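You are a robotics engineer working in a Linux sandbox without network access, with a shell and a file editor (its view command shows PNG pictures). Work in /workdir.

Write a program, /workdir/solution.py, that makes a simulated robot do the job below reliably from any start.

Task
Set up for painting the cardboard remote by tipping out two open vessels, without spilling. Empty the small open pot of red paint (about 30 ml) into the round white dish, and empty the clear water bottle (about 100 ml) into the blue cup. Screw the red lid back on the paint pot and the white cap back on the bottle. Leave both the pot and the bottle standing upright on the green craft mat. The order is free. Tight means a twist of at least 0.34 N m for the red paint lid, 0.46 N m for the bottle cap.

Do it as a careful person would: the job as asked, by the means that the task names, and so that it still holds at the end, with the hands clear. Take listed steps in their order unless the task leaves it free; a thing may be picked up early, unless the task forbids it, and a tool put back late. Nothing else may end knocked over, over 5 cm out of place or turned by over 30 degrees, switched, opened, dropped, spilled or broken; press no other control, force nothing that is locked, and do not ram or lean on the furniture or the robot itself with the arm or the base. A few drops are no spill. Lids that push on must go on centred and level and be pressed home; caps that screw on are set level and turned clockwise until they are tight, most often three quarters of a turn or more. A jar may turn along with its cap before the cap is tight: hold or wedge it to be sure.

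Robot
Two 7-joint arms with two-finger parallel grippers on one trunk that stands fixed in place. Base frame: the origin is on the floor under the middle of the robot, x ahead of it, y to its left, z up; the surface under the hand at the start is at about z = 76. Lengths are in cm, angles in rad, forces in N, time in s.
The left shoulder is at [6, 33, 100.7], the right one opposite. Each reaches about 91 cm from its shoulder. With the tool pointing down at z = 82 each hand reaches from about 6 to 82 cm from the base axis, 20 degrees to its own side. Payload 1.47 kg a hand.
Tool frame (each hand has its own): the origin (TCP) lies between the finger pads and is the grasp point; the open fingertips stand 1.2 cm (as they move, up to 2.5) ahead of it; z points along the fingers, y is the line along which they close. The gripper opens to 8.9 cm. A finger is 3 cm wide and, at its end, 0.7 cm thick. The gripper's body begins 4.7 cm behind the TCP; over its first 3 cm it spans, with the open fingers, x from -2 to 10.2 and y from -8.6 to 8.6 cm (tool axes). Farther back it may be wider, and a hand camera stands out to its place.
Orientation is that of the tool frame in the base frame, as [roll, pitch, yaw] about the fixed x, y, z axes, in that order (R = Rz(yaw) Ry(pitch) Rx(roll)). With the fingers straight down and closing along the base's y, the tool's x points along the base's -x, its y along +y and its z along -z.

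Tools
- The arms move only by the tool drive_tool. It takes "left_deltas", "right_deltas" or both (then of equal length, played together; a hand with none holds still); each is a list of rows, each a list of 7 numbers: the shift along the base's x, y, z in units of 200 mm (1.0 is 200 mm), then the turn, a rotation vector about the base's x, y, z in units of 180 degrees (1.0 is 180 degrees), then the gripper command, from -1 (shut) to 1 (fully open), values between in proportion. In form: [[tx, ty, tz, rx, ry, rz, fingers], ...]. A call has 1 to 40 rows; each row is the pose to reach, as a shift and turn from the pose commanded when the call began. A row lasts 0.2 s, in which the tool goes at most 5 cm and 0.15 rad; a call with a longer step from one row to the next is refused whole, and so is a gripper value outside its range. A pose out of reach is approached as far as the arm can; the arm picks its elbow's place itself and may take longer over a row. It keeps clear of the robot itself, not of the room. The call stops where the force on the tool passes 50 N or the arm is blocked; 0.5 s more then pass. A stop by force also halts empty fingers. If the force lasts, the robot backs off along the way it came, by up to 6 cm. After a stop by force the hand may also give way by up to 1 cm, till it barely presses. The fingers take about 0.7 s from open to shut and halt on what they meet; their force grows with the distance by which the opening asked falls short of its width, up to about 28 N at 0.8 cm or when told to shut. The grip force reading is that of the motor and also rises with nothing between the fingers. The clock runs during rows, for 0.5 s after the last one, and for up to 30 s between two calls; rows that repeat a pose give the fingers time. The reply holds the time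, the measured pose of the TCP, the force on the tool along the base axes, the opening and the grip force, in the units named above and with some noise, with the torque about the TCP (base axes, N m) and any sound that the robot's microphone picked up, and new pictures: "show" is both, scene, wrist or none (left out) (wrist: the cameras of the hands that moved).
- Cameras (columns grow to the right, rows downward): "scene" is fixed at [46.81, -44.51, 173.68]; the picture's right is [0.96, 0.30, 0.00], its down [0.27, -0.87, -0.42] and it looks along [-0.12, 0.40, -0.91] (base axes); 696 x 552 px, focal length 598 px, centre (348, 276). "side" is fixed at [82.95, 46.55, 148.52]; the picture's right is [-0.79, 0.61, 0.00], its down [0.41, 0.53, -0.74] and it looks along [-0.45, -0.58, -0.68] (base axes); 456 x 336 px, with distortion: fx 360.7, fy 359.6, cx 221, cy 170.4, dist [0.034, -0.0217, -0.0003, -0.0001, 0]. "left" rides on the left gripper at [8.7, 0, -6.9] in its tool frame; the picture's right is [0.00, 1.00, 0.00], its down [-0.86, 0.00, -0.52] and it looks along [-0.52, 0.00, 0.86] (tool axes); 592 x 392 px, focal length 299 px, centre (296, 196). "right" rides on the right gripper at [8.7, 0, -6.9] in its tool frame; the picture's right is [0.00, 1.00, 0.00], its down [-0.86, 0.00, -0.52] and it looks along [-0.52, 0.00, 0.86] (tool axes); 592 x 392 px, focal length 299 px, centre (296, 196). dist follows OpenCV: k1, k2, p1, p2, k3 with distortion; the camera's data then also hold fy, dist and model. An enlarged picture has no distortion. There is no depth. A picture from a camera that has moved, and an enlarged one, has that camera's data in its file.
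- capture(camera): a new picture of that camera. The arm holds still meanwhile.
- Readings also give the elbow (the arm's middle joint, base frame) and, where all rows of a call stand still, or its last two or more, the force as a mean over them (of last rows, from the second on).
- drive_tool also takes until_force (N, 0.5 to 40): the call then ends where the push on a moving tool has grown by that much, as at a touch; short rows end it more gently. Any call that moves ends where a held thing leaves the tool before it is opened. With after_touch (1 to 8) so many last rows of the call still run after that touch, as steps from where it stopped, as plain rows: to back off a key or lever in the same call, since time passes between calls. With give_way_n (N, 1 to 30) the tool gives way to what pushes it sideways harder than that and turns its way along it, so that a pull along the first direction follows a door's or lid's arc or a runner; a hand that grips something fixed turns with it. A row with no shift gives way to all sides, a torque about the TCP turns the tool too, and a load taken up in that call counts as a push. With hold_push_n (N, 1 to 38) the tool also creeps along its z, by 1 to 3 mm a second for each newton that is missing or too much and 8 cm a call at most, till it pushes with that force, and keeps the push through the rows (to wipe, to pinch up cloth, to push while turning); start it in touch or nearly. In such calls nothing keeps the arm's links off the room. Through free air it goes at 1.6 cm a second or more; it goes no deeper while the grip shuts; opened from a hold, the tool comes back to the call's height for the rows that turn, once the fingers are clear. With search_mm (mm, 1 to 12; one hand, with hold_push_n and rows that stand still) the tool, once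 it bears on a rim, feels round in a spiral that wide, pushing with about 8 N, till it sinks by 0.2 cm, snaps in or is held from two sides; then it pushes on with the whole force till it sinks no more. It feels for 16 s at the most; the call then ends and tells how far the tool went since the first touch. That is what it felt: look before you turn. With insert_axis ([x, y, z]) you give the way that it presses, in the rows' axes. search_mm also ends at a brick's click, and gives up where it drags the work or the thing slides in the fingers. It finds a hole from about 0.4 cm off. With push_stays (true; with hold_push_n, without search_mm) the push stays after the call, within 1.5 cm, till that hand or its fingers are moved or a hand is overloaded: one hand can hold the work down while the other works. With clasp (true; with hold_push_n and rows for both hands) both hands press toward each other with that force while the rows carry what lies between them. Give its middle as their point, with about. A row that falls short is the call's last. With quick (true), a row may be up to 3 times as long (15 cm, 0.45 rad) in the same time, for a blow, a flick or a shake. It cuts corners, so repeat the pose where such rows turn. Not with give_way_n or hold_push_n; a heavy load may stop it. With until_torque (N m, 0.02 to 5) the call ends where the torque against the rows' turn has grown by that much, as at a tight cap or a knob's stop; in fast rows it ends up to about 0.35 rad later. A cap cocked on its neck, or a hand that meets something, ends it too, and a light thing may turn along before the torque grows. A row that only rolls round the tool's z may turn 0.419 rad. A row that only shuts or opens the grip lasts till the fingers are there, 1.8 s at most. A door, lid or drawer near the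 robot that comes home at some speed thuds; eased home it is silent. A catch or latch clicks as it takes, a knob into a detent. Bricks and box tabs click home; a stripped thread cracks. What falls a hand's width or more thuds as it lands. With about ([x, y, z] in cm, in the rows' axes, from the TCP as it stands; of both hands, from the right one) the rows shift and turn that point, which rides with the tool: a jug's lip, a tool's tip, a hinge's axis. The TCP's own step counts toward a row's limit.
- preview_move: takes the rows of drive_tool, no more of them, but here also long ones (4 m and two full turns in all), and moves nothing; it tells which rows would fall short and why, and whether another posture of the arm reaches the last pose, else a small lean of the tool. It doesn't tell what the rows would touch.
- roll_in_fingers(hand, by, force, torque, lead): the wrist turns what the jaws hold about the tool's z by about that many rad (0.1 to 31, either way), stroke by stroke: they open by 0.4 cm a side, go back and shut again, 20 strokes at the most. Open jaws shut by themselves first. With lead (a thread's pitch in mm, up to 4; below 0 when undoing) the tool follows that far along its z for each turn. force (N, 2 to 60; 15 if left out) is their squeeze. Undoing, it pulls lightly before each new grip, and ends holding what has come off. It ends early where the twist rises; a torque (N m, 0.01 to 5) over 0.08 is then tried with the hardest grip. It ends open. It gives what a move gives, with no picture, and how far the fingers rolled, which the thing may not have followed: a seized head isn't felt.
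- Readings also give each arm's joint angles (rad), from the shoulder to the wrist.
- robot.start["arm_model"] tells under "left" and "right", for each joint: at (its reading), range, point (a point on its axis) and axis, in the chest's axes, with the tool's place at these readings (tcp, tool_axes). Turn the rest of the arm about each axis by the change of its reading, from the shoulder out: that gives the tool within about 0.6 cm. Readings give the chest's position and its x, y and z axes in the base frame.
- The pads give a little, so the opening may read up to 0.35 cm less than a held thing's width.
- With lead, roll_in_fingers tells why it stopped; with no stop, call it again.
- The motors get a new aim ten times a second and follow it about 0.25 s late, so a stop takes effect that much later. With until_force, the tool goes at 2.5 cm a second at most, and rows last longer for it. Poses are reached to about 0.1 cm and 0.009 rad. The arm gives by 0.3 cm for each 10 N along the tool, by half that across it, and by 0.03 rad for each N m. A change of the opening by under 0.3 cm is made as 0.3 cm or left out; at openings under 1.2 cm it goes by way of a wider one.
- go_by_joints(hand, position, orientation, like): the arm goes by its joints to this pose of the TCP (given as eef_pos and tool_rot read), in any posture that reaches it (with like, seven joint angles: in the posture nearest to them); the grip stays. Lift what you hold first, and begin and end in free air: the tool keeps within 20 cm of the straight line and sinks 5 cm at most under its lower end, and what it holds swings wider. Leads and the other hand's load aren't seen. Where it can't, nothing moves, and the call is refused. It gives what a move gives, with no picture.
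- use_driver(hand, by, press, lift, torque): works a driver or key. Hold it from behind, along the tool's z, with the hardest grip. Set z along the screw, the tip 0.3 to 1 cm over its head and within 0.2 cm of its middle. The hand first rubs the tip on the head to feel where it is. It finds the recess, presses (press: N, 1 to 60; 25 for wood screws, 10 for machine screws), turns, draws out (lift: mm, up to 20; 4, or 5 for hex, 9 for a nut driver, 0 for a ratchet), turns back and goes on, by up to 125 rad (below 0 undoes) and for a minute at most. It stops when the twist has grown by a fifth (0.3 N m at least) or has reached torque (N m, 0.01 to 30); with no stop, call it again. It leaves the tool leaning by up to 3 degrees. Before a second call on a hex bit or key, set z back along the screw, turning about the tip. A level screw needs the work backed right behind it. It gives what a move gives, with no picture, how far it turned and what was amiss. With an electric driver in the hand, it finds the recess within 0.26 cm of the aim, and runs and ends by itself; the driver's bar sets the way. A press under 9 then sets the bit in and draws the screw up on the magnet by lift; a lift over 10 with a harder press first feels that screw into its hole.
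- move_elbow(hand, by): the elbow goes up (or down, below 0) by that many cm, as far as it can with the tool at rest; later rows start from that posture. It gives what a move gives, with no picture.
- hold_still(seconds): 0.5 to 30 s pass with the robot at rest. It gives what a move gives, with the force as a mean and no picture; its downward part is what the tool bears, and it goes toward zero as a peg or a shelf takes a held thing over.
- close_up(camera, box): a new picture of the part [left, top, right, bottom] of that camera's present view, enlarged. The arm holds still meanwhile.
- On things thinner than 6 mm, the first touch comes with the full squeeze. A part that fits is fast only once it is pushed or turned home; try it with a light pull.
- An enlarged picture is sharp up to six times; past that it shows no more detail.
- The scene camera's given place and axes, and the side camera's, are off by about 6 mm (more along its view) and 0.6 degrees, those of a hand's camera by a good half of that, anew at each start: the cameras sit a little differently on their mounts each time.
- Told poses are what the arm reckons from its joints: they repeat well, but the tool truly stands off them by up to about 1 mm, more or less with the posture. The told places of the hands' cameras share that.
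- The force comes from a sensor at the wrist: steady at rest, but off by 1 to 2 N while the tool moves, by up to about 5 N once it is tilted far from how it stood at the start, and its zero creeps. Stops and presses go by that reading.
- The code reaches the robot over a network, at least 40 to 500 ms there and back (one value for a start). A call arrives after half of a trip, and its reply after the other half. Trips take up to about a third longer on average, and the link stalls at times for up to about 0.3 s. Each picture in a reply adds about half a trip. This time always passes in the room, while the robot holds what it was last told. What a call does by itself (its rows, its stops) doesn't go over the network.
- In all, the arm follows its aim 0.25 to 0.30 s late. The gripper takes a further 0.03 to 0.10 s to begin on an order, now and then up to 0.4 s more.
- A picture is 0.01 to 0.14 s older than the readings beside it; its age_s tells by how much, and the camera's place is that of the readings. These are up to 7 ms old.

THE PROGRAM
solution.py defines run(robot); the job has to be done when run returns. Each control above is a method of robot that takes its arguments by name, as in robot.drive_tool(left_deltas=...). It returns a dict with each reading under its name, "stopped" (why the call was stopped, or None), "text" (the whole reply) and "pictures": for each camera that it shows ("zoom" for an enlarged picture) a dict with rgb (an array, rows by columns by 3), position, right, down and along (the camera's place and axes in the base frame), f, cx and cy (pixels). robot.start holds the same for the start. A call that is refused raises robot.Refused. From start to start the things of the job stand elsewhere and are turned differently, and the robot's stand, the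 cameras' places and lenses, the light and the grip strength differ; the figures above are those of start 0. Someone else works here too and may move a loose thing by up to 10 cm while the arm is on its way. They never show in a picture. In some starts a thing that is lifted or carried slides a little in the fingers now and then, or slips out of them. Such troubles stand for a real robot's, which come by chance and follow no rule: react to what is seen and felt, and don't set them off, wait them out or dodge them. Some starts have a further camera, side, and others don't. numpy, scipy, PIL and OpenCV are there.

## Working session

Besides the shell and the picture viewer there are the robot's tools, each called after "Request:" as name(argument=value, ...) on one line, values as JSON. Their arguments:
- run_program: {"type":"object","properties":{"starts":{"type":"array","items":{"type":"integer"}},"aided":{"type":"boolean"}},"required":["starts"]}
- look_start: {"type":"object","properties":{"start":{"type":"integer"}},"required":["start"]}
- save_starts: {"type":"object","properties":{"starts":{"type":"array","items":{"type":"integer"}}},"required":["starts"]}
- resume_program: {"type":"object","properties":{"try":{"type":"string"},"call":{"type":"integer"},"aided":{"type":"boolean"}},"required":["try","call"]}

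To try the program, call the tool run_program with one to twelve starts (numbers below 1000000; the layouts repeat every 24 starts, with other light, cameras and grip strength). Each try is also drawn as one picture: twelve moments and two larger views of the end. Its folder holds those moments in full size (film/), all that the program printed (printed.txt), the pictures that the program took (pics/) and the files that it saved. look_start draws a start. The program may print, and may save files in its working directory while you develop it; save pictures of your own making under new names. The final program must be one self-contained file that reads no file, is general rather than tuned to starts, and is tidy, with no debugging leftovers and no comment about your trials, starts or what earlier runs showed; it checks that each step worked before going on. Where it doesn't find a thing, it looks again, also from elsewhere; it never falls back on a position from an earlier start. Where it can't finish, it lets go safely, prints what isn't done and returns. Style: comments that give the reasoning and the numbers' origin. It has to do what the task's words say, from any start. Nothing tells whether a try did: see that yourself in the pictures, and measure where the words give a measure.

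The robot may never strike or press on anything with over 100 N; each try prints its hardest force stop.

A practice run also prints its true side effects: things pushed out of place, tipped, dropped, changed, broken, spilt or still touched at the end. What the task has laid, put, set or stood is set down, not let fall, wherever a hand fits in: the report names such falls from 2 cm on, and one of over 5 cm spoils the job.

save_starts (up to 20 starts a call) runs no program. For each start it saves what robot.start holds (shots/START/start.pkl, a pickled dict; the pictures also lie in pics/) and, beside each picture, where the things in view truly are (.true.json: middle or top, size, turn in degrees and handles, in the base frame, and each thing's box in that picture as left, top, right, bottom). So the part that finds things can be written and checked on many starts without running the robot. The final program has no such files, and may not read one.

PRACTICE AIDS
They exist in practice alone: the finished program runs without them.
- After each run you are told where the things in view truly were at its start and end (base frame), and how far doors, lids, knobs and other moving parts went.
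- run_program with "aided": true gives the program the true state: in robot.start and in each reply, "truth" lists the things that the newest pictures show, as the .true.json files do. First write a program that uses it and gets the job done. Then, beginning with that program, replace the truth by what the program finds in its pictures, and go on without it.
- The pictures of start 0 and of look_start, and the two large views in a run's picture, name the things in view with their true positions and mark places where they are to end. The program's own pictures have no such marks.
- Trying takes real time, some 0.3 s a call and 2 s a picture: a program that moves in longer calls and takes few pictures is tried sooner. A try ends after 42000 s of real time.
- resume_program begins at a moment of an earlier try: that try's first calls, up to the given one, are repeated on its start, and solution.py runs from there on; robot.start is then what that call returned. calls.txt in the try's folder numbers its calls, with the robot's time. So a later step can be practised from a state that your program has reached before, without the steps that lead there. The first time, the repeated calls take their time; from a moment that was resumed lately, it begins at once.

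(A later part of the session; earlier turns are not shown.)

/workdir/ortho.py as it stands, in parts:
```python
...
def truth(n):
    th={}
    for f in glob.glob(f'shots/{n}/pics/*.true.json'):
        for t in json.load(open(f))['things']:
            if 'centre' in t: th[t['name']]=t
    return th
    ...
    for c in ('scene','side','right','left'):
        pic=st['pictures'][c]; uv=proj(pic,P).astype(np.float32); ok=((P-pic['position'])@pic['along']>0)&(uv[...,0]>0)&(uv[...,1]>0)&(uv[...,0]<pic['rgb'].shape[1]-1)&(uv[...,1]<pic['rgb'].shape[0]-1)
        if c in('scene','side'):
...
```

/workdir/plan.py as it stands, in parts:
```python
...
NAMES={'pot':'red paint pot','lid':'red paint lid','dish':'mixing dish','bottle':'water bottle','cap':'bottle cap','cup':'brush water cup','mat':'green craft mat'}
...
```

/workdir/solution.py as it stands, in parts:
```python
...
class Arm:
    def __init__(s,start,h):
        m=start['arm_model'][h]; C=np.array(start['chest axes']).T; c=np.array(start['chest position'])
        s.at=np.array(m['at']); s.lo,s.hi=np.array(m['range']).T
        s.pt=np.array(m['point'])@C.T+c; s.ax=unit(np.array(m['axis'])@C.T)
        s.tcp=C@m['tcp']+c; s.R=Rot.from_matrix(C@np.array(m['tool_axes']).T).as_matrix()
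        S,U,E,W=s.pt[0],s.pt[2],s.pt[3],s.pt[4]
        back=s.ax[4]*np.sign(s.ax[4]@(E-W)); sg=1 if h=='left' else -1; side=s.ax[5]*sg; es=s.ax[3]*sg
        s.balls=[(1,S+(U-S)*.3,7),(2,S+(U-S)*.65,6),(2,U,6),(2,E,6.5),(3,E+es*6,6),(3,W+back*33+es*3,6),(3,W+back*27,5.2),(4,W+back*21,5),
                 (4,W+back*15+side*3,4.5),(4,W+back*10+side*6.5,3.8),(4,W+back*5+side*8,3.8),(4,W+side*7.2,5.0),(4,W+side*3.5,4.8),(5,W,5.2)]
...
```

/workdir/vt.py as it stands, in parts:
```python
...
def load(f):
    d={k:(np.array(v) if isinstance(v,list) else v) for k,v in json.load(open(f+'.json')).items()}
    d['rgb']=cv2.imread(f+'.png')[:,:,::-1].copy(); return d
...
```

View /workdir/tmp/g.png

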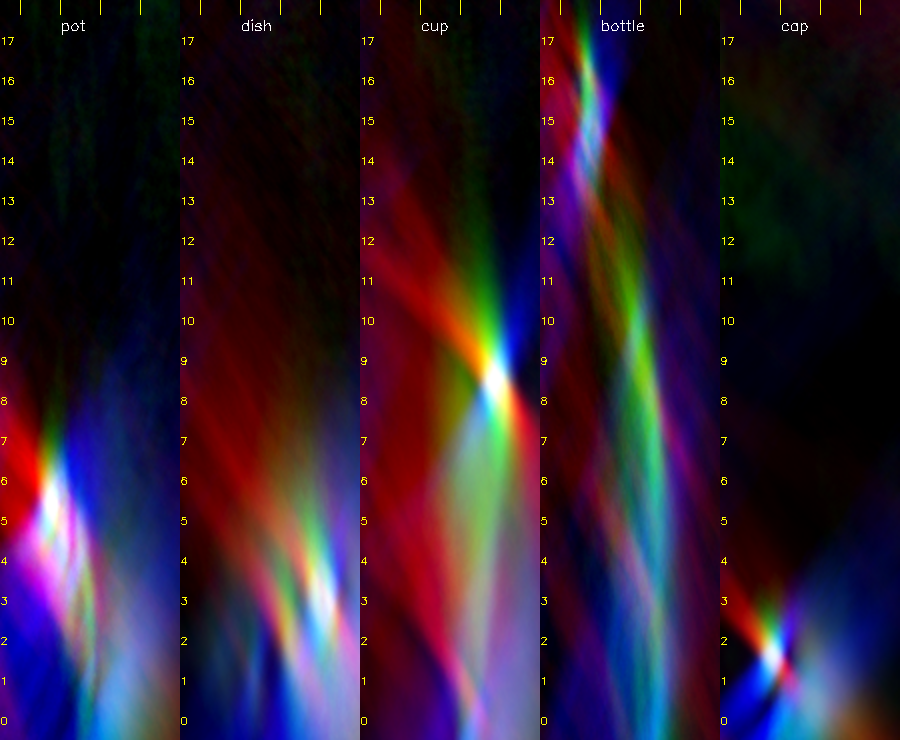

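```bash
mkdir -p /workdir/src && cd /workdir && cat > src/10_head.py <<'E'
"""Empty the paint pot and the water bottle, close them tight and stand them on the craft mat.

Each vessel is taken from the side by the hand on its own side, tipped out and stood on the mat.
That hand then fetches the cap from above, sets it on and screws it down, and the other hand
holds the vessel against the final twist. Lengths are in cm, angles in rad, forces in N.

A pose is written as a key: [x, y, z, heading, pitch, roll]. The fingers point toward `heading`
and `pitch` below the level; at roll 0 the hand's camera is on top. Keys can be interpolated
through more than half a turn, which rotation matrices cannot.
"""
from collections import namedtuple

import cv2
import numpy as np
from scipy import ndimage
from scipy.spatial.transform import Rotation

DEG = np.pi / 180
DOWN = np.pi / 2              # pitch of a hand that points straight down
UP = np.array([0.0, 0.0, 1.0])
TABLE = 76.0
MAT = 0.3                     # the mat's thickness
OPEN = 8.89                   # the fingers' widest gap
SIDE = {'left': 1, 'right': -1}
OTHER = {'left': 'right', 'right': 'left'}


class Trouble(Exception):
    """A step did not work; the robot has to look again before it goes on."""


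# ---------------------------------------------------------------------------------------------
# Geometry

def unit(v):
    return v / np.linalg.norm(v, axis=-1, keepdims=True)


def wrapped(angle):
    return (angle + np.pi) % (2 * np.pi) - np.pi


def frames(keys):
    """The tool's axes, as the columns of a matrix, for any array of keys."""
    heading, pitch, roll = keys[..., 3], keys[..., 4], keys[..., 5, None]
    level = np.stack([np.cos(heading), np.sin(heading), 0 * heading], -1)
    z = level * np.cos(pitch)[..., None] - UP * np.sin(pitch)[..., None]
    x = level * np.sin(pitch)[..., None] + UP * np.cos(pitch)[..., None]
    y = np.cross(z, x)
    return np.stack([np.cos(roll) * x + np.sin(roll) * y,
                     np.cos(roll) * y - np.sin(roll) * x, z], -1)


def moved(keys, back=0.0, up=0.0, turn=0.0, z=None):
    """Keys drawn back along the fingers, raised (or put at height z) and turned anticlockwise."""
    keys = np.array(keys, float)
    keys[..., :3] -= back * frames(keys)[..., 2]
    keys[..., 2] = keys[..., 2] + up if z is None else z
    keys[..., 3] += turn
    return keys


def route(start, *legs):
    """Batches of paths from `start` on; each leg is (end, number of samples)."""
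    parts = []
    for end, count in legs:
        a, b = np.atleast_2d(start)[:, None], np.atleast_2d(end)[:, None]
        parts.append(a + (b - a) * np.arange(1, count + 1)[:, None] / count)
        start = end
    paths = max(len(part) for part in parts)
    return np.concatenate([np.broadcast_to(p, (paths, *p.shape[1:])) for p in parts], 1)


def pairs(a, b):
    """Every element of a with every element of b, as two arrays of equal length."""
    return np.repeat(a, len(b), 0), np.concatenate([b] * len(a))


# ---------------------------------------------------------------------------------------------
# The arms

def fingertip(gap):
    """How far the fingertips stand ahead of the TCP: 1.2 when open, 2.5 when shut."""
    return np.interp(gap, [0, 3.8, 5.5, 7.3, OPEN], [2.5, 2.43, 2.2, 1.8, 1.2])


def hand_balls(gap):
    """Balls (x, y, z, radius; tool frame) that cover a hand, sized from its pictures."""
    half, tip = gap / 2, fingertip(gap)
    balls = [(8.7, 0, -6.9, 2.0), (5.5, 0, -9, 1.0),                            # camera, bracket
             (0, 0, -6.9, 2.3), (0, 0, -17.5, 4.0), (0, 0, -21, 4.3), (0, 0, -25, 4.8)]
    for s in (-1, 1):
        for x in (-1, 1):                                                       # fingers
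            balls += [(x, s * (half + 0.35), tip - 0.5, 0.6), (x, s * (half + 0.6), tip - 2, 0.7),
                      (0.6 * x, s * (half + 0.9), tip - 4, 1.1)]
        balls += [(0, s * (5.3 + gap / 4), -5.8, 1.3), (0, s * 3.3, -6.9, 2.3),  # knuckles
                  (0, s * 2.3, -10.5, 3.2), (0, s * 1.5, -14, 4.0), (0, s * 4.7, -16.7, 1.3),
                  (-5.6, s * 0.8, -7.9, 1.3), (-5.6, s * 0.8, -9.8, 1.3)]       # box underneath
    return np.array(balls)


class Arm:
    """Kinematics and bulk of one arm, for whole batches of postures at once."""

    LEVER = 20.0              # cm that weigh as much as one rad in a pose error

    def __init__(self, start, hand):
        model = start['arm_model'][hand]
        axes, chest = np.array(start['chest axes']), np.array(start['chest position'])
        self.at = np.array(model['at'])
        self.low, self.high = np.array(model['range']).T
        self.points = np.array(model['point']) @ axes + chest
        self.axes = unit(np.array(model['axis']) @ axes)
        self.tcp = np.array(model['tcp']) @ axes + chest
        self.tool = Rotation.from_matrix((np.array(model['tool_axes']) @ axes).T).as_matrix()
        shoulder, upper, elbow, wrist = self.points[[0, 2, 3, 4]]
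        back = self.axes[4] * np.sign(self.axes[4] @ (elbow - wrist))
        across, hinge = self.axes[5] * SIDE[hand], self.axes[3] * SIDE[hand]
        self.bulk = [                                        # (link, middle, radius)
            (1, 0.7 * shoulder + 0.3 * upper, 7), (2, 0.35 * shoulder + 0.65 * upper, 6),
            (2, upper, 6), (2, elbow, 6.5), (3, elbow + 6 * hinge, 6),
            (3, wrist + 33 * back + 3 * hinge, 6), (3, wrist + 27 * back, 5.2),
            (4, wrist + 21 * back, 5), (4, wrist + 15 * back + 3 * across, 4.5),
            (4, wrist + 10 * back + 6.5 * across, 3.8), (4, wrist + 5 * back + 8 * across, 3.8),
            (4, wrist + 7.2 * across, 5), (4, wrist + 3.5 * across, 4.8), (5, wrist, 5.2)]

    def forward(self, q):
        """TCP, tool axes, Jacobian and the links' transforms at the joint angles q."""
        turn, shift = np.broadcast_to(np.eye(3), (len(q), 3, 3)), np.zeros((len(q), 3))
        links, axes, points = [], [], []
        for axis, point, angle in zip(self.axes, self.points, (q - self.at).T[..., None, None]):
            axes.append(turn @ axis)
            points.append(turn @ point + shift)
            skew = np.cross(np.eye(3), axis)
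            turn = turn @ (np.eye(3) + np.sin(angle) * skew + (1 - np.cos(angle)) * (skew @ skew))
            shift = points[-1] - turn @ point
            links.append((turn, shift))
        tcp, axes, points = turn @ self.tcp + shift, np.stack(axes, 1), np.stack(points, 1)
        jacobian = np.concatenate([np.cross(axes, tcp[:, None] - points) / self.LEVER, axes], 2)
        return tcp, turn @ self.tool, jacobian.swapaxes(1, 2), links

    def solve(self, q, keys, steps=40):
        """Damped least squares from q toward the keys, the way drive_tool moves the joints."""
        q, wanted = np.broadcast_to(q, (len(keys), 7)), frames(keys)
        for _ in range(steps):
            tcp, tool, jac, _ = self.forward(q)
            error = np.hstack([(keys[:, :3] - tcp) / self.LEVER,
                               Rotation.from_matrix(wanted @ tool.swapaxes(1, 2)).as_rotvec()])
            damped = jac @ jac.swapaxes(1, 2) + 1e-3 * np.eye(6)
            step = (jac.swapaxes(1, 2) @ np.linalg.solve(damped, error[..., None]))[..., 0]
            step /= np.maximum(1, np.abs(step).max(1, keepdims=True) / 0.4)
            q = np.clip(q + step, self.low, self.high)
        return q, np.linalg.norm(error, axis=1)

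    def follow(self, q, paths):
        """The postures along each path, and its worst pose error."""
        postures, worst = [], 0
        for keys in paths.swapaxes(0, 1):
            q, error = self.solve(q, keys, 4)
            postures.append(q)
            worst = np.maximum(worst, error)
        return np.stack(postures, 1), worst

    def balls(self, q, on_tool):
        """Middles and radii of the links' balls, followed by those that ride on the tool."""
        tcp, tool, _, links = self.forward(q)
        own = np.stack([links[i][0] @ middle + links[i][1] for i, middle, _ in self.bulk], 1)
        return (np.concatenate([own, tcp[:, None] + on_tool[:, :3] @ tool.swapaxes(1, 2)], 1),
                np.concatenate([[radius for *_, radius in self.bulk], on_tool[:, 3]]))

    def ease(self, q):
        """1 for a posture well away from joint limits and singularities, 0 at one."""
        jac = self.forward(q)[2]
        agility = np.sqrt(np.abs(np.linalg.eigvalsh(jac @ jac.swapaxes(1, 2))[:, 0]))
        slack = np.minimum(q - self.low, self.high - q).min(1)
        return np.minimum(1, np.minimum(slack / 0.25, agility / 0.2))


E
cat > src/20_vision.py <<'E'
# ---------------------------------------------------------------------------------------------
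# Seeing

# All six things are round. Their outlines are arcs (radius, height, span) and walls, which are
# profiles of (radius, height). Spans count from the direction away from the camera. `tints`
# are arcs on which a colour has to show. The sizes are the things' own.
ALL, FAR, NEAR = (-np.pi, np.pi), (-1.5, 1.5), (np.pi - 1.3, np.pi + 1.3)
Shape = namedtuple('Shape', 'radius height arcs wall colour tints')
BOTTLE_WALL = [(3.2, 0.3), (3.2, 7.5), (2.8, 10), (1.7, 14)]
SHAPES = {
    'cup': Shape(4.0, 8.5, [(3.9, 8.5, ALL), (3.3, 0, NEAR)], [(3.3, 0.3), (3.95, 8)],
                 'blue', [(3.8, 7.3, FAR), (3.9, 8.2, NEAR)]),
    'dish': Shape(4.25, 3.0, [(3.95, 3, ALL), (4.2, 3, ALL)], [], 'pale', [(3.9, 2.9, ALL)]),
    'pot': Shape(2.6, 5.4, [(1.84, 5.4, ALL), (2.1, 5.4, FAR), (2.1, 4.5, NEAR), (2.6, 0, NEAR)],
                 [(2.6, 0.3), (2.6, 3.5)], 'red', [(2.4, 4.2, NEAR)]),
    'lid': Shape(2.35, 1.2, [(2.35, 1.2, FAR), (2.35, 0, NEAR)], [], 'red', [(1.7, 1.2, ALL)]),
    'bottle': Shape(3.2, 16.8, [(1.85, 14.8, ALL), (1.6, 16.8, ALL), (3.2, 0, NEAR)],
                    BOTTLE_WALL, 'pale', [(1.8, 14.8, NEAR)]),
    'cap': Shape(1.9, 1.6, [(1.85, 1.6, ALL), (1.9, 0, NEAR)], [], 'pale', [(1.2, 1.6, ALL)]),
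    'shut pot': Shape(2.6, 5.9, [(2.35, 5.8, FAR), (2.6, 3.7, NEAR), (2.6, 0, NEAR)],
                      [(2.6, 0.3), (2.6, 3.5)], 'red', [(1.7, 5.8, ALL)]),
    'shut bottle': Shape(3.2, 17.3, [(1.85, 17.1, ALL), (1.95, 14.8, NEAR), (3.2, 0, NEAR)],
                         BOTTLE_WALL, 'pale', [(1.2, 17.1, ALL)]),
}

CELL = 0.4                    # the step of the grid on which things are sought, over the reach
GRID = np.stack(np.meshgrid(np.arange(16, 86, CELL), np.arange(-64, 56, CELL), indexing='ij'), -1)


def lookup(chart, xy):
    """The values of a chart over GRID at the places xy."""
    index = np.clip(np.rint((xy - GRID[0, 0]) / CELL), 0, np.array(chart.shape) - 1).astype(int)
    return chart[index[..., 0], index[..., 1]]


def at_height(xy, z):
    return np.concatenate([xy, np.broadcast_to(z, xy.shape[:-1])[..., None]], -1)


def arc_points(arcs, spacing=0.3):
    """Points on arcs and their tangents; x points away from the camera, z up."""
    rows = []
    for radius, height, (first, last) in arcs:
        a = np.arange(first + spacing / 2, last, spacing)
        rows.append(np.stack([radius * np.cos(a), radius * np.sin(a), height + 0 * a,
                              -np.sin(a), np.cos(a), 0 * a], 1))
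    return np.vstack(rows)


def outline(shape):
    rows = list(arc_points(shape.arcs))
    for (r0, h0), (r1, h1) in zip(shape.wall, shape.wall[1:]):
        slope = (r1 - r0) / (h1 - h0)
        rows += [(0, s * (r0 + slope * (h - h0)), h, 0, s * slope, 1)
                 for h in np.arange(h0, h1, 0.8) for s in (-1, 1)]
    return np.array(rows)


class View:
    """One picture, with its edges, its colours and the part that the robot does not hide."""

    def __init__(self, picture, white=None, fixed=False):
        self.picture, self.fixed = picture, fixed
        self.eye = np.array(picture['position'], float)
        self.axes = np.array([picture['right'], picture['down'], picture['along']], float)
        self.log = np.log(cv2.GaussianBlur(picture['rgb'].astype(np.float32), (0, 0), 0.7) + 15)
        self.clear = np.ones(self.log.shape[:2], np.float32)
        if white is not None:
            self.log -= white

    def project(self, points):
        p = self.picture
        x, y, depth = np.moveaxis((points - self.eye) @ self.axes.T, -1, 0)
        x, y = np.clip(np.array([x, y]) / np.maximum(depth, 1e-3), -2, 2)
        if 'dist' in p:       # the tangential terms move a point by less than a pixel
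            k1, k2, _, _, k3 = p['dist']
            r2 = np.minimum(x * x + y * y, 1)
            x, y = np.array([x, y]) * (1 + r2 * (k1 + r2 * (k2 + r2 * k3)))
        return np.stack([p['cx'] + p['f'] * x, p['cy'] + p.get('fy', p['f']) * y], -1) - 0.5

    @staticmethod
    def sample(layer, pixels):
        """A layer at a two-dimensional array of pixels; 0 outside the picture."""
        return cv2.remap(layer, pixels.astype(np.float32), None, cv2.INTER_LINEAR)

    def hide_balls(self, middles, radii):
        depths = (middles - self.eye) @ self.axes[2]
        for pixel, depth, radius in zip(self.project(middles), depths, radii):
            if depth > radius:
                size = int(self.picture['f'] * (radius + 0.5) / depth)
                cv2.circle(self.clear, tuple(int(c) for c in pixel), size, 0, -1)

    def hide_solid(self, corners):
        cv2.fillConvexPoly(self.clear, cv2.convexHull(self.project(corners).astype(np.int32)), 0)

    def colour(self, name):
        """How surely each pixel has that colour (0 to 1), measured against the white table."""
        r, g, b = np.moveaxis(self.log, -1, 0)
        chroma = self.log.max(-1) - self.log.min(-1)
        margin = {'red': np.minimum(r - g, r - b) - 0.35, 'blue': b - r - 0.25,
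                  'green': np.minimum(g - r - 0.2, g - b),
                  'pale': np.minimum(0.25 - chroma, g + 0.65)}[name]
        return np.clip(0.5 + margin / 0.2, 0, 1)

    def edges(self):
        """Each pixel's edge direction as a doubled angle, so that its sign does not matter.

        The length saturates from about 1.5 % of contrast a pixel on: the faint outline of a clear
        bottle then counts nearly as much as a strong one, while grain does not.
        """
        gx, gy = cv2.Sobel(self.log, -1, 1, 0) / 8, cv2.Sobel(self.log, -1, 0, 1) / 8
        power = (gx * gx + gy * gy).mean(-1) + 0.015 ** 2
        return np.dstack([(gy * gy - gx * gx).mean(-1) / power, -2 * (gx * gy).mean(-1) / power])

    def match(self, shape, feet):
        """For a thing standing at each of `feet`: how well it fits (up to 1), and how much shows."""
        away = unit((feet - self.eye) * [1, 1, 0] + 1e-6)
        across = np.cross(UP, away)
        layer = np.dstack([self.edges(), self.colour(shape.colour), self.clear])
        layer *= self.clear[..., None]

        def pixels(x, y, z):
            return self.project(feet + x * away + y * across + z * UP)

        rows = outline(shape)
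        fit = seen = tint = 0
        for row in rows:
            here = pixels(*row[:3])
            tx, ty = np.moveaxis(unit(pixels(*(row[:3] + 0.05 * row[3:])) - here + 1e-9), -1, 0)
            found = self.sample(layer, here)
            fit = fit + found[..., 0] * (tx * tx - ty * ty) + found[..., 1] * 2 * tx * ty
            seen = seen + found[..., 3]
        for row in arc_points(shape.tints, 0.6):
            tint = tint + self.sample(layer, pixels(*row[:3]))[..., 2:]
        tint = np.minimum(1, 0.15 + 1.3 * (tint[..., 0] + 0.1) / (tint[..., 1] + 0.2))
        return tint * fit / (seen + 1), seen / len(rows)


def evidence(views, shape, feet):
    """How well all views together bear out a thing standing at each of `feet` (up to 1).

    A view counts by the part of the outline that it shows. The cameras' mounts are off, which
    at the table makes about 1.2 cm for the fixed ones and 0.4 cm for those on the hands, so each
    view may take its best fit from that far round.
    """
    total, weight = 0, 0.3
    for view in views:
        fit, seen = view.match(shape, feet)
        share = seen ** 2 * (0.5 if view.fixed else 1)
        total = total + share * ndimage.maximum_filter(fit * (seen > 0.35), 7 if view.fixed else 3)
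        weight = weight + share
    return total / weight


def pinpoint(views, shape, foot):
    """A found thing's place to about 2 mm, from the hands' cameras, the nearer ones first."""
    steps = np.arange(-0.8, 0.81, 0.1)
    feet = foot + at_height(np.stack(np.meshgrid(steps, steps), -1), 0.0)
    total, weight = foot * 1e-6, 1e-6
    for view in views:
        if not view.fixed:
            fit, seen = view.match(shape, feet)
            best = np.unravel_index(np.argmax(fit * seen), fit.shape)
            share = (max(fit[best] * seen[best] - 0.15, 0) / np.linalg.norm(foot - view.eye)) ** 2
            total, weight = total + share * feet[best], weight + share
    return total[:2] / weight


E
cat > mk.sh <<'E'
cat src/[1-8]*.py > core.py
if [ -n "$1" ]; then cat core.py spy.py $1 > solution.py; else cat core.py src/90_run.py > solution.py; fi
E
cat src/[1-8]*.py > core.py
cat > t_det.py <<'E'
from core import *
import pickle,sys,time
from ortho import truth
from plan import NAMES
def views_of(st):
    A={h:Arm(st,h) for h in SIDE}; V=[]
    for cam,pic in st['pictures'].items():
        v=View(pic,None,cam not in SIDE)
        for h in SIDE:
            if h==cam:
                R=Rotation.from_euler('xyz',st[h+'_tool_rot']).as_matrix()
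                for s in (-1,1): v.hide_solid(st[h+'_eef_pos']+np.array([(x,s*(4.45+y),z) for x in(-1.7,1.7) for y,z in((-.2,1.4),(1,1.4),(-.2,-4),(3,-4))])@R.T)
            else:
                c,r=A[h].balls(np.array([st[h+'_joint angles']]),hand_balls(8.9)); v.hide_balls(c[0],r)
        px=v.project(at_height(GRID[30:100:3,40:240:3],TABLE)); ok=v.sample(v.clear,px)>.99
        v.log-=np.median(v.sample(v.log,px)[ok],0); V.append(v)
    return V
if __name__=='__main__':
  for n in map(int,sys.argv[1:]):
    st=pickle.load(open(f'shots/{n}/start.pkl','rb')); T=truth(n); V=views_of(st); t0=time.time(); s='%2d '%n
    W={k:np.array(T[NAMES[k]]['centre'][:2]) for k in list(SHAPES)[:6] if NAMES[k] in T}
    for k in W:
        E=evidence(V,SHAPES[k],at_height(GRID,TABLE)); d=np.linalg.norm(GRID-W[k],axis=-1)
        i=np.unravel_index(np.argmax(E*(d<2)),E.shape); far=np.all([np.linalg.norm(GRID-W[o],axis=-1)>SHAPES[o].radius+SHAPES[k].radius-1 for o in W],0)
        p=pinpoint(V,SHAPES[k],at_height(GRID[i],TABLE))
        s+='| %s %.2f/%.2f/%.2f e%.1f '%(k[:3],E[i],(E*far).max(),(E*(d>3)).max(),np.linalg.norm(p-W[k]))
    print(s,'%.0fs'%(time.time()-t0),flush=True)
E
export OMP_NUM_THREADS=1; (python t_det.py $(seq 0 11) > tmp/a.txt & python t_det.py $(seq 12 23) > tmp/b.txt; wait); cat tmp/a.txt tmp/b.txt
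```

```text
 0 | cup 0.75/0.17/0.21 e0.3 | dis 0.72/0.29/0.40 e0.2 | pot 0.59/0.14/0.31 e0.3 | lid 0.77/0.29/0.29 e0.2 | bot 0.45/0.21/0.21 e0.5 | cap 0.72/0.34/0.36 e0.3  7s
 1 | cup 0.66/0.18/0.23 e0.9 | dis 0.70/0.32/0.40 e0.5 | pot 0.62/0.12/0.33 e0.6 | lid 0.82/0.30/0.39 e0.8 | bot 0.45/0.21/0.22 e0.2  6s
 2 | cup 0.72/0.15/0.19 e0.3 | dis 0.69/0.35/0.38 e0.3 | pot 0.50/0.12/0.47 e0.2 | lid 0.77/0.26/0.38 e0.1 | bot 0.46/0.19/0.22 e0.3 | cap 0.70/0.28/0.33 e0.2  7s
 3 | cup 0.70/0.18/0.20 e0.6 | dis 0.65/0.30/0.41 e0.2 | pot 0.42/0.13/0.42 e0.7 | lid 0.80/0.31/0.41 e0.4 | bot 0.50/0.18/0.21 e0.7  6s
 4 | cup 0.71/0.16/0.20 e0.5 | dis 0.64/0.34/0.38 e0.6 | pot 0.61/0.11/0.31 e0.3 | lid 0.75/0.26/0.34 e0.3 | bot 0.52/0.20/0.22 e0.7  6s
 5 | cup 0.75/0.22/0.24 e0.5 | dis 0.70/0.27/0.41 e0.3 | pot 0.47/0.19/0.43 e0.1 | lid 0.80/0.30/0.40 e0.4 | bot 0.45/0.19/0.22 e0.7 | cap 0.65/0.26/0.34 e0.5  7s
 6 | cup 0.56/0.13/0.35 e0.4 | dis 0.70/0.33/0.37 e0.3 | pot 0.41/0.25/0.36 e0.1 | lid 0.67/0.28/0.37 e0.7 | bot 0.44/0.21/0.23 e0.2 | cap 0.75/0.34/0.38 e0.2  8s
 7 | cup 0.69/0.16/0.16 e0.3 | dis 0.64/0.31/0.36 e0.6 | pot 0.48/0.14/0.28 e0.4 | lid 0.78/0.25/0.34 e0.2 | bot 0.48/0.22/0.28 e0.6 | cap 0.54/0.35/0.37 e0.4  7s
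 8 | cup 0.54/0.16/0.36 e1.0 | dis 0.61/0.36/0.40 e0.5 | pot 0.42/0.32/0.32 e0.6 | lid 0.72/0.52/0.64 e0.9 | bot 0.32/0.20/0.20 e0.4 | cap 0.71/0.37/0.37 e0.7  7s
 9 | cup 0.78/0.17/0.22 e0.3 | dis 0.71/0.28/0.34 e0.3 | pot 0.57/0.14/0.32 e0.1 | lid 0.82/0.28/0.37 e0.3 | bot 0.46/0.18/0.25 e0.3 | cap 0.75/0.31/0.32 e0.3  7s
10 | cup 0.75/0.15/0.20 e0.0 | dis 0.69/0.37/0.44 e0.2 | pot 0.58/0.11/0.37 e0.2 | lid 0.85/0.23/0.29 e0.1 | bot 0.47/0.20/0.20 e0.2 | cap 0.70/0.43/0.43 e0.2  7s
11 | cup 0.67/0.19/0.42 e0.9 | dis 0.64/0.36/0.41 e0.8 | pot 0.36/0.19/0.46 e0.5 | lid 0.71/0.35/0.43 e0.8 | bot 0.41/0.24/0.26 e0.3 | cap 0.74/0.36/0.42 e0.5  7s
12 | cup 0.64/0.16/0.22 e0.3 | dis 0.63/0.36/0.36 e0.4 | pot 0.42/0.21/0.29 e1.0 | lid 0.77/0.24/0.31 e0.4 | bot 0.46/0.23/0.26 e0.5 | cap 0.73/0.38/0.38 e0.3  7s
13 | cup 0.57/0.13/0.23 e0.4 | dis 0.71/0.36/0.36 e0.2 | pot 0.27/0.18/0.34 e0.5 | lid 0.76/0.26/0.43 e0.7 | bot 0.45/0.21/0.21 e0.7 | cap 0.71/0.38/0.38 e0.7  7s
14 | cup 0.65/0.16/0.28 e0.2 | dis 0.63/0.42/0.42 e0.2 | pot 0.53/0.13/0.46 e0.5 | lid 0.82/0.28/0.31 e0.3 | bot 0.46/0.26/0.26 e1.0 | cap 0.61/0.38/0.40 e0.2  7s
15 | cup 0.73/0.15/0.18 e0.3 | dis 0.73/0.37/0.40 e0.1 | pot 0.55/0.21/0.49 e0.1 | lid 0.82/0.28/0.44 e0.1 | bot 0.52/0.25/0.25 e0.3 | cap 0.76/0.37/0.39 e0.4  7s
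16 | cup 0.76/0.21/0.21 e0.3 | dis 0.68/0.43/0.43 e0.4 | pot 0.52/0.11/0.33 e0.7 | lid 0.83/0.29/0.34 e0.5 | bot 0.52/0.24/0.24 e0.4 | cap 0.49/0.38/0.38 e0.4  7s
17 | cup 0.68/0.21/0.21 e0.6 | dis 0.70/0.32/0.39 e0.3 | pot 0.43/0.14/0.40 e0.5 | lid 0.85/0.27/0.35 e0.3 | bot 0.53/0.24/0.24 e0.3  7s
18 | cup 0.71/0.20/0.23 e0.2 | dis 0.72/0.34/0.38 e0.1 | pot 0.38/0.14/0.31 e0.5 | lid 0.82/0.25/0.26 e0.1 | bot 0.48/0.23/0.23 e0.5  6s
19 | cup 0.66/0.15/0.19 e0.3 | dis 0.70/0.35/0.40 e0.2 | pot 0.49/0.16/0.42 e0.4 | lid 0.78/0.24/0.45 e0.6 | bot 0.43/0.19/0.27 e0.3 | cap 0.76/0.36/0.37 e0.4  7s
20 | cup 0.47/0.14/0.23 e0.6 | dis 0.66/0.39/0.40 e0.6 | pot 0.62/0.12/0.35 e0.2 | lid 0.83/0.30/0.36 e0.3 | bot 0.51/0.22/0.25 e0.8 | cap 0.66/0.39/0.39 e0.7  7s
21 | cup 0.78/0.13/0.23 e0.2 | dis 0.71/0.33/0.42 e0.4 | pot 0.54/0.17/0.42 e1.0 | lid 0.82/0.28/0.33 e0.7 | bot 0.38/0.24/0.24 e0.2 | cap 0.70/0.32/0.34 e0.5  7s
22 | cup 0.75/0.25/0.25 e0.3 | dis 0.71/0.36/0.36 e0.1 | pot 0.48/0.14/0.32 e0.3 | lid 0.80/0.27/0.36 e0.2 | bot 0.47/0.22/0.23 e0.5 | cap 0.74/0.39/0.39 e0.3  7s
23 | cup 0.55/0.18/0.20 e0.7 | dis 0.72/0.39/0.39 e0.4 | pot 0.53/0.13/0.41 e0.4 | lid 0.84/0.25/0.49 e0.5 | bot 0.50/0.23/0.23 e0.5 | cap 0.69/0.35/0.35 e0.7  7s
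```

```bash
cd /workdir
python - <<'E'
s=open('src/20_vision.py').read()
s=s.replace("""        bottle then counts nearly as much as a strong one, while grain does not.
""","""        bottle then counts nearly as much as a strong one, while grain does not. Dividing by the
        surroundings' contrast too plays down soft shadows and busy patterns.
""")
s=s.replace("""        power = (gx * gx + gy * gy).mean(-1) + 0.015 ** 2
""","""        power = (gx * gx + gy * gy).mean(-1)
        power = 0.5 * power + 1.2 * cv2.GaussianBlur(power, (0, 0), 3.5) + 0.015 ** 2
""")
open('src/20_vision.py','w').write(s)
E
cat src/[1-8]*.py > core.py
export OMP_NUM_THREADS=1; (python t_det.py 0 6 7 8 10 > tmp/a.txt & python t_det.py 13 14 16 20 21 > tmp/b.txt; wait); cat tmp/a.txt tmp/b.txt
```

```text
 0 | cup 0.62/0.13/0.15 e0.4 | dis 0.64/0.21/0.24 e0.2 | pot 0.40/0.12/0.17 e0.3 | lid 0.69/0.17/0.17 e0.2 | bot 0.38/0.18/0.18 e0.5 | cap 0.71/0.24/0.26 e0.3  7s
 6 | cup 0.49/0.09/0.22 e0.9 | dis 0.59/0.22/0.24 e0.3 | pot 0.24/0.15/0.21 e0.2 | lid 0.77/0.18/0.19 e0.7 | bot 0.40/0.19/0.19 e0.2 | cap 0.71/0.25/0.28 e0.2  7s
 7 | cup 0.60/0.13/0.13 e0.3 | dis 0.53/0.19/0.24 e0.1 | pot 0.29/0.09/0.20 e0.4 | lid 0.66/0.17/0.20 e0.1 | bot 0.41/0.19/0.23 e0.5 | cap 0.53/0.28/0.28 e0.5  7s
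 8 | cup 0.44/0.12/0.25 e1.1 | dis 0.49/0.22/0.30 e0.6 | pot 0.27/0.20/0.20 e0.5 | lid 0.82/0.47/0.50 e0.9 | bot 0.25/0.14/0.14 e0.8 | cap 0.69/0.25/0.25 e0.6  8s
10 | cup 0.62/0.13/0.14 e0.1 | dis 0.60/0.24/0.24 e0.2 | pot 0.37/0.08/0.23 e0.3 | lid 0.87/0.15/0.17 e0.1 | bot 0.37/0.17/0.17 e0.1 | cap 0.60/0.29/0.29 e0.2  8s
13 | cup 0.48/0.10/0.17 e0.6 | dis 0.60/0.22/0.23 e0.2 | pot 0.16/0.14/0.19 e0.6 | lid 0.71/0.16/0.33 e0.2 | bot 0.38/0.18/0.18 e0.7 | cap 0.65/0.26/0.26 e0.7  7s
14 | cup 0.56/0.11/0.25 e0.5 | dis 0.57/0.23/0.24 e0.2 | pot 0.30/0.08/0.26 e0.5 | lid 0.91/0.18/0.18 e0.4 | bot 0.38/0.21/0.21 e0.2 | cap 0.49/0.27/0.27 e0.2  7s
16 | cup 0.59/0.17/0.17 e0.3 | dis 0.63/0.26/0.26 e0.3 | pot 0.33/0.10/0.17 e0.7 | lid 0.78/0.17/0.18 e0.5 | bot 0.47/0.21/0.21 e0.5 | cap 0.40/0.27/0.27 e0.1  7s
20 | cup 0.44/0.11/0.13 e0.6 | dis 0.50/0.26/0.26 e0.6 | pot 0.37/0.10/0.20 e0.3 | lid 0.86/0.15/0.21 e0.3 | bot 0.47/0.18/0.18 e0.8 | cap 0.64/0.27/0.27 e0.7  7s
21 | cup 0.72/0.09/0.18 e0.3 | dis 0.60/0.22/0.24 e0.4 | pot 0.35/0.11/0.24 e0.9 | lid 0.91/0.16/0.16 e0.7 | bot 0.34/0.20/0.20 e0.2 | cap 0.64/0.24/0.25 e0.5  8s
```

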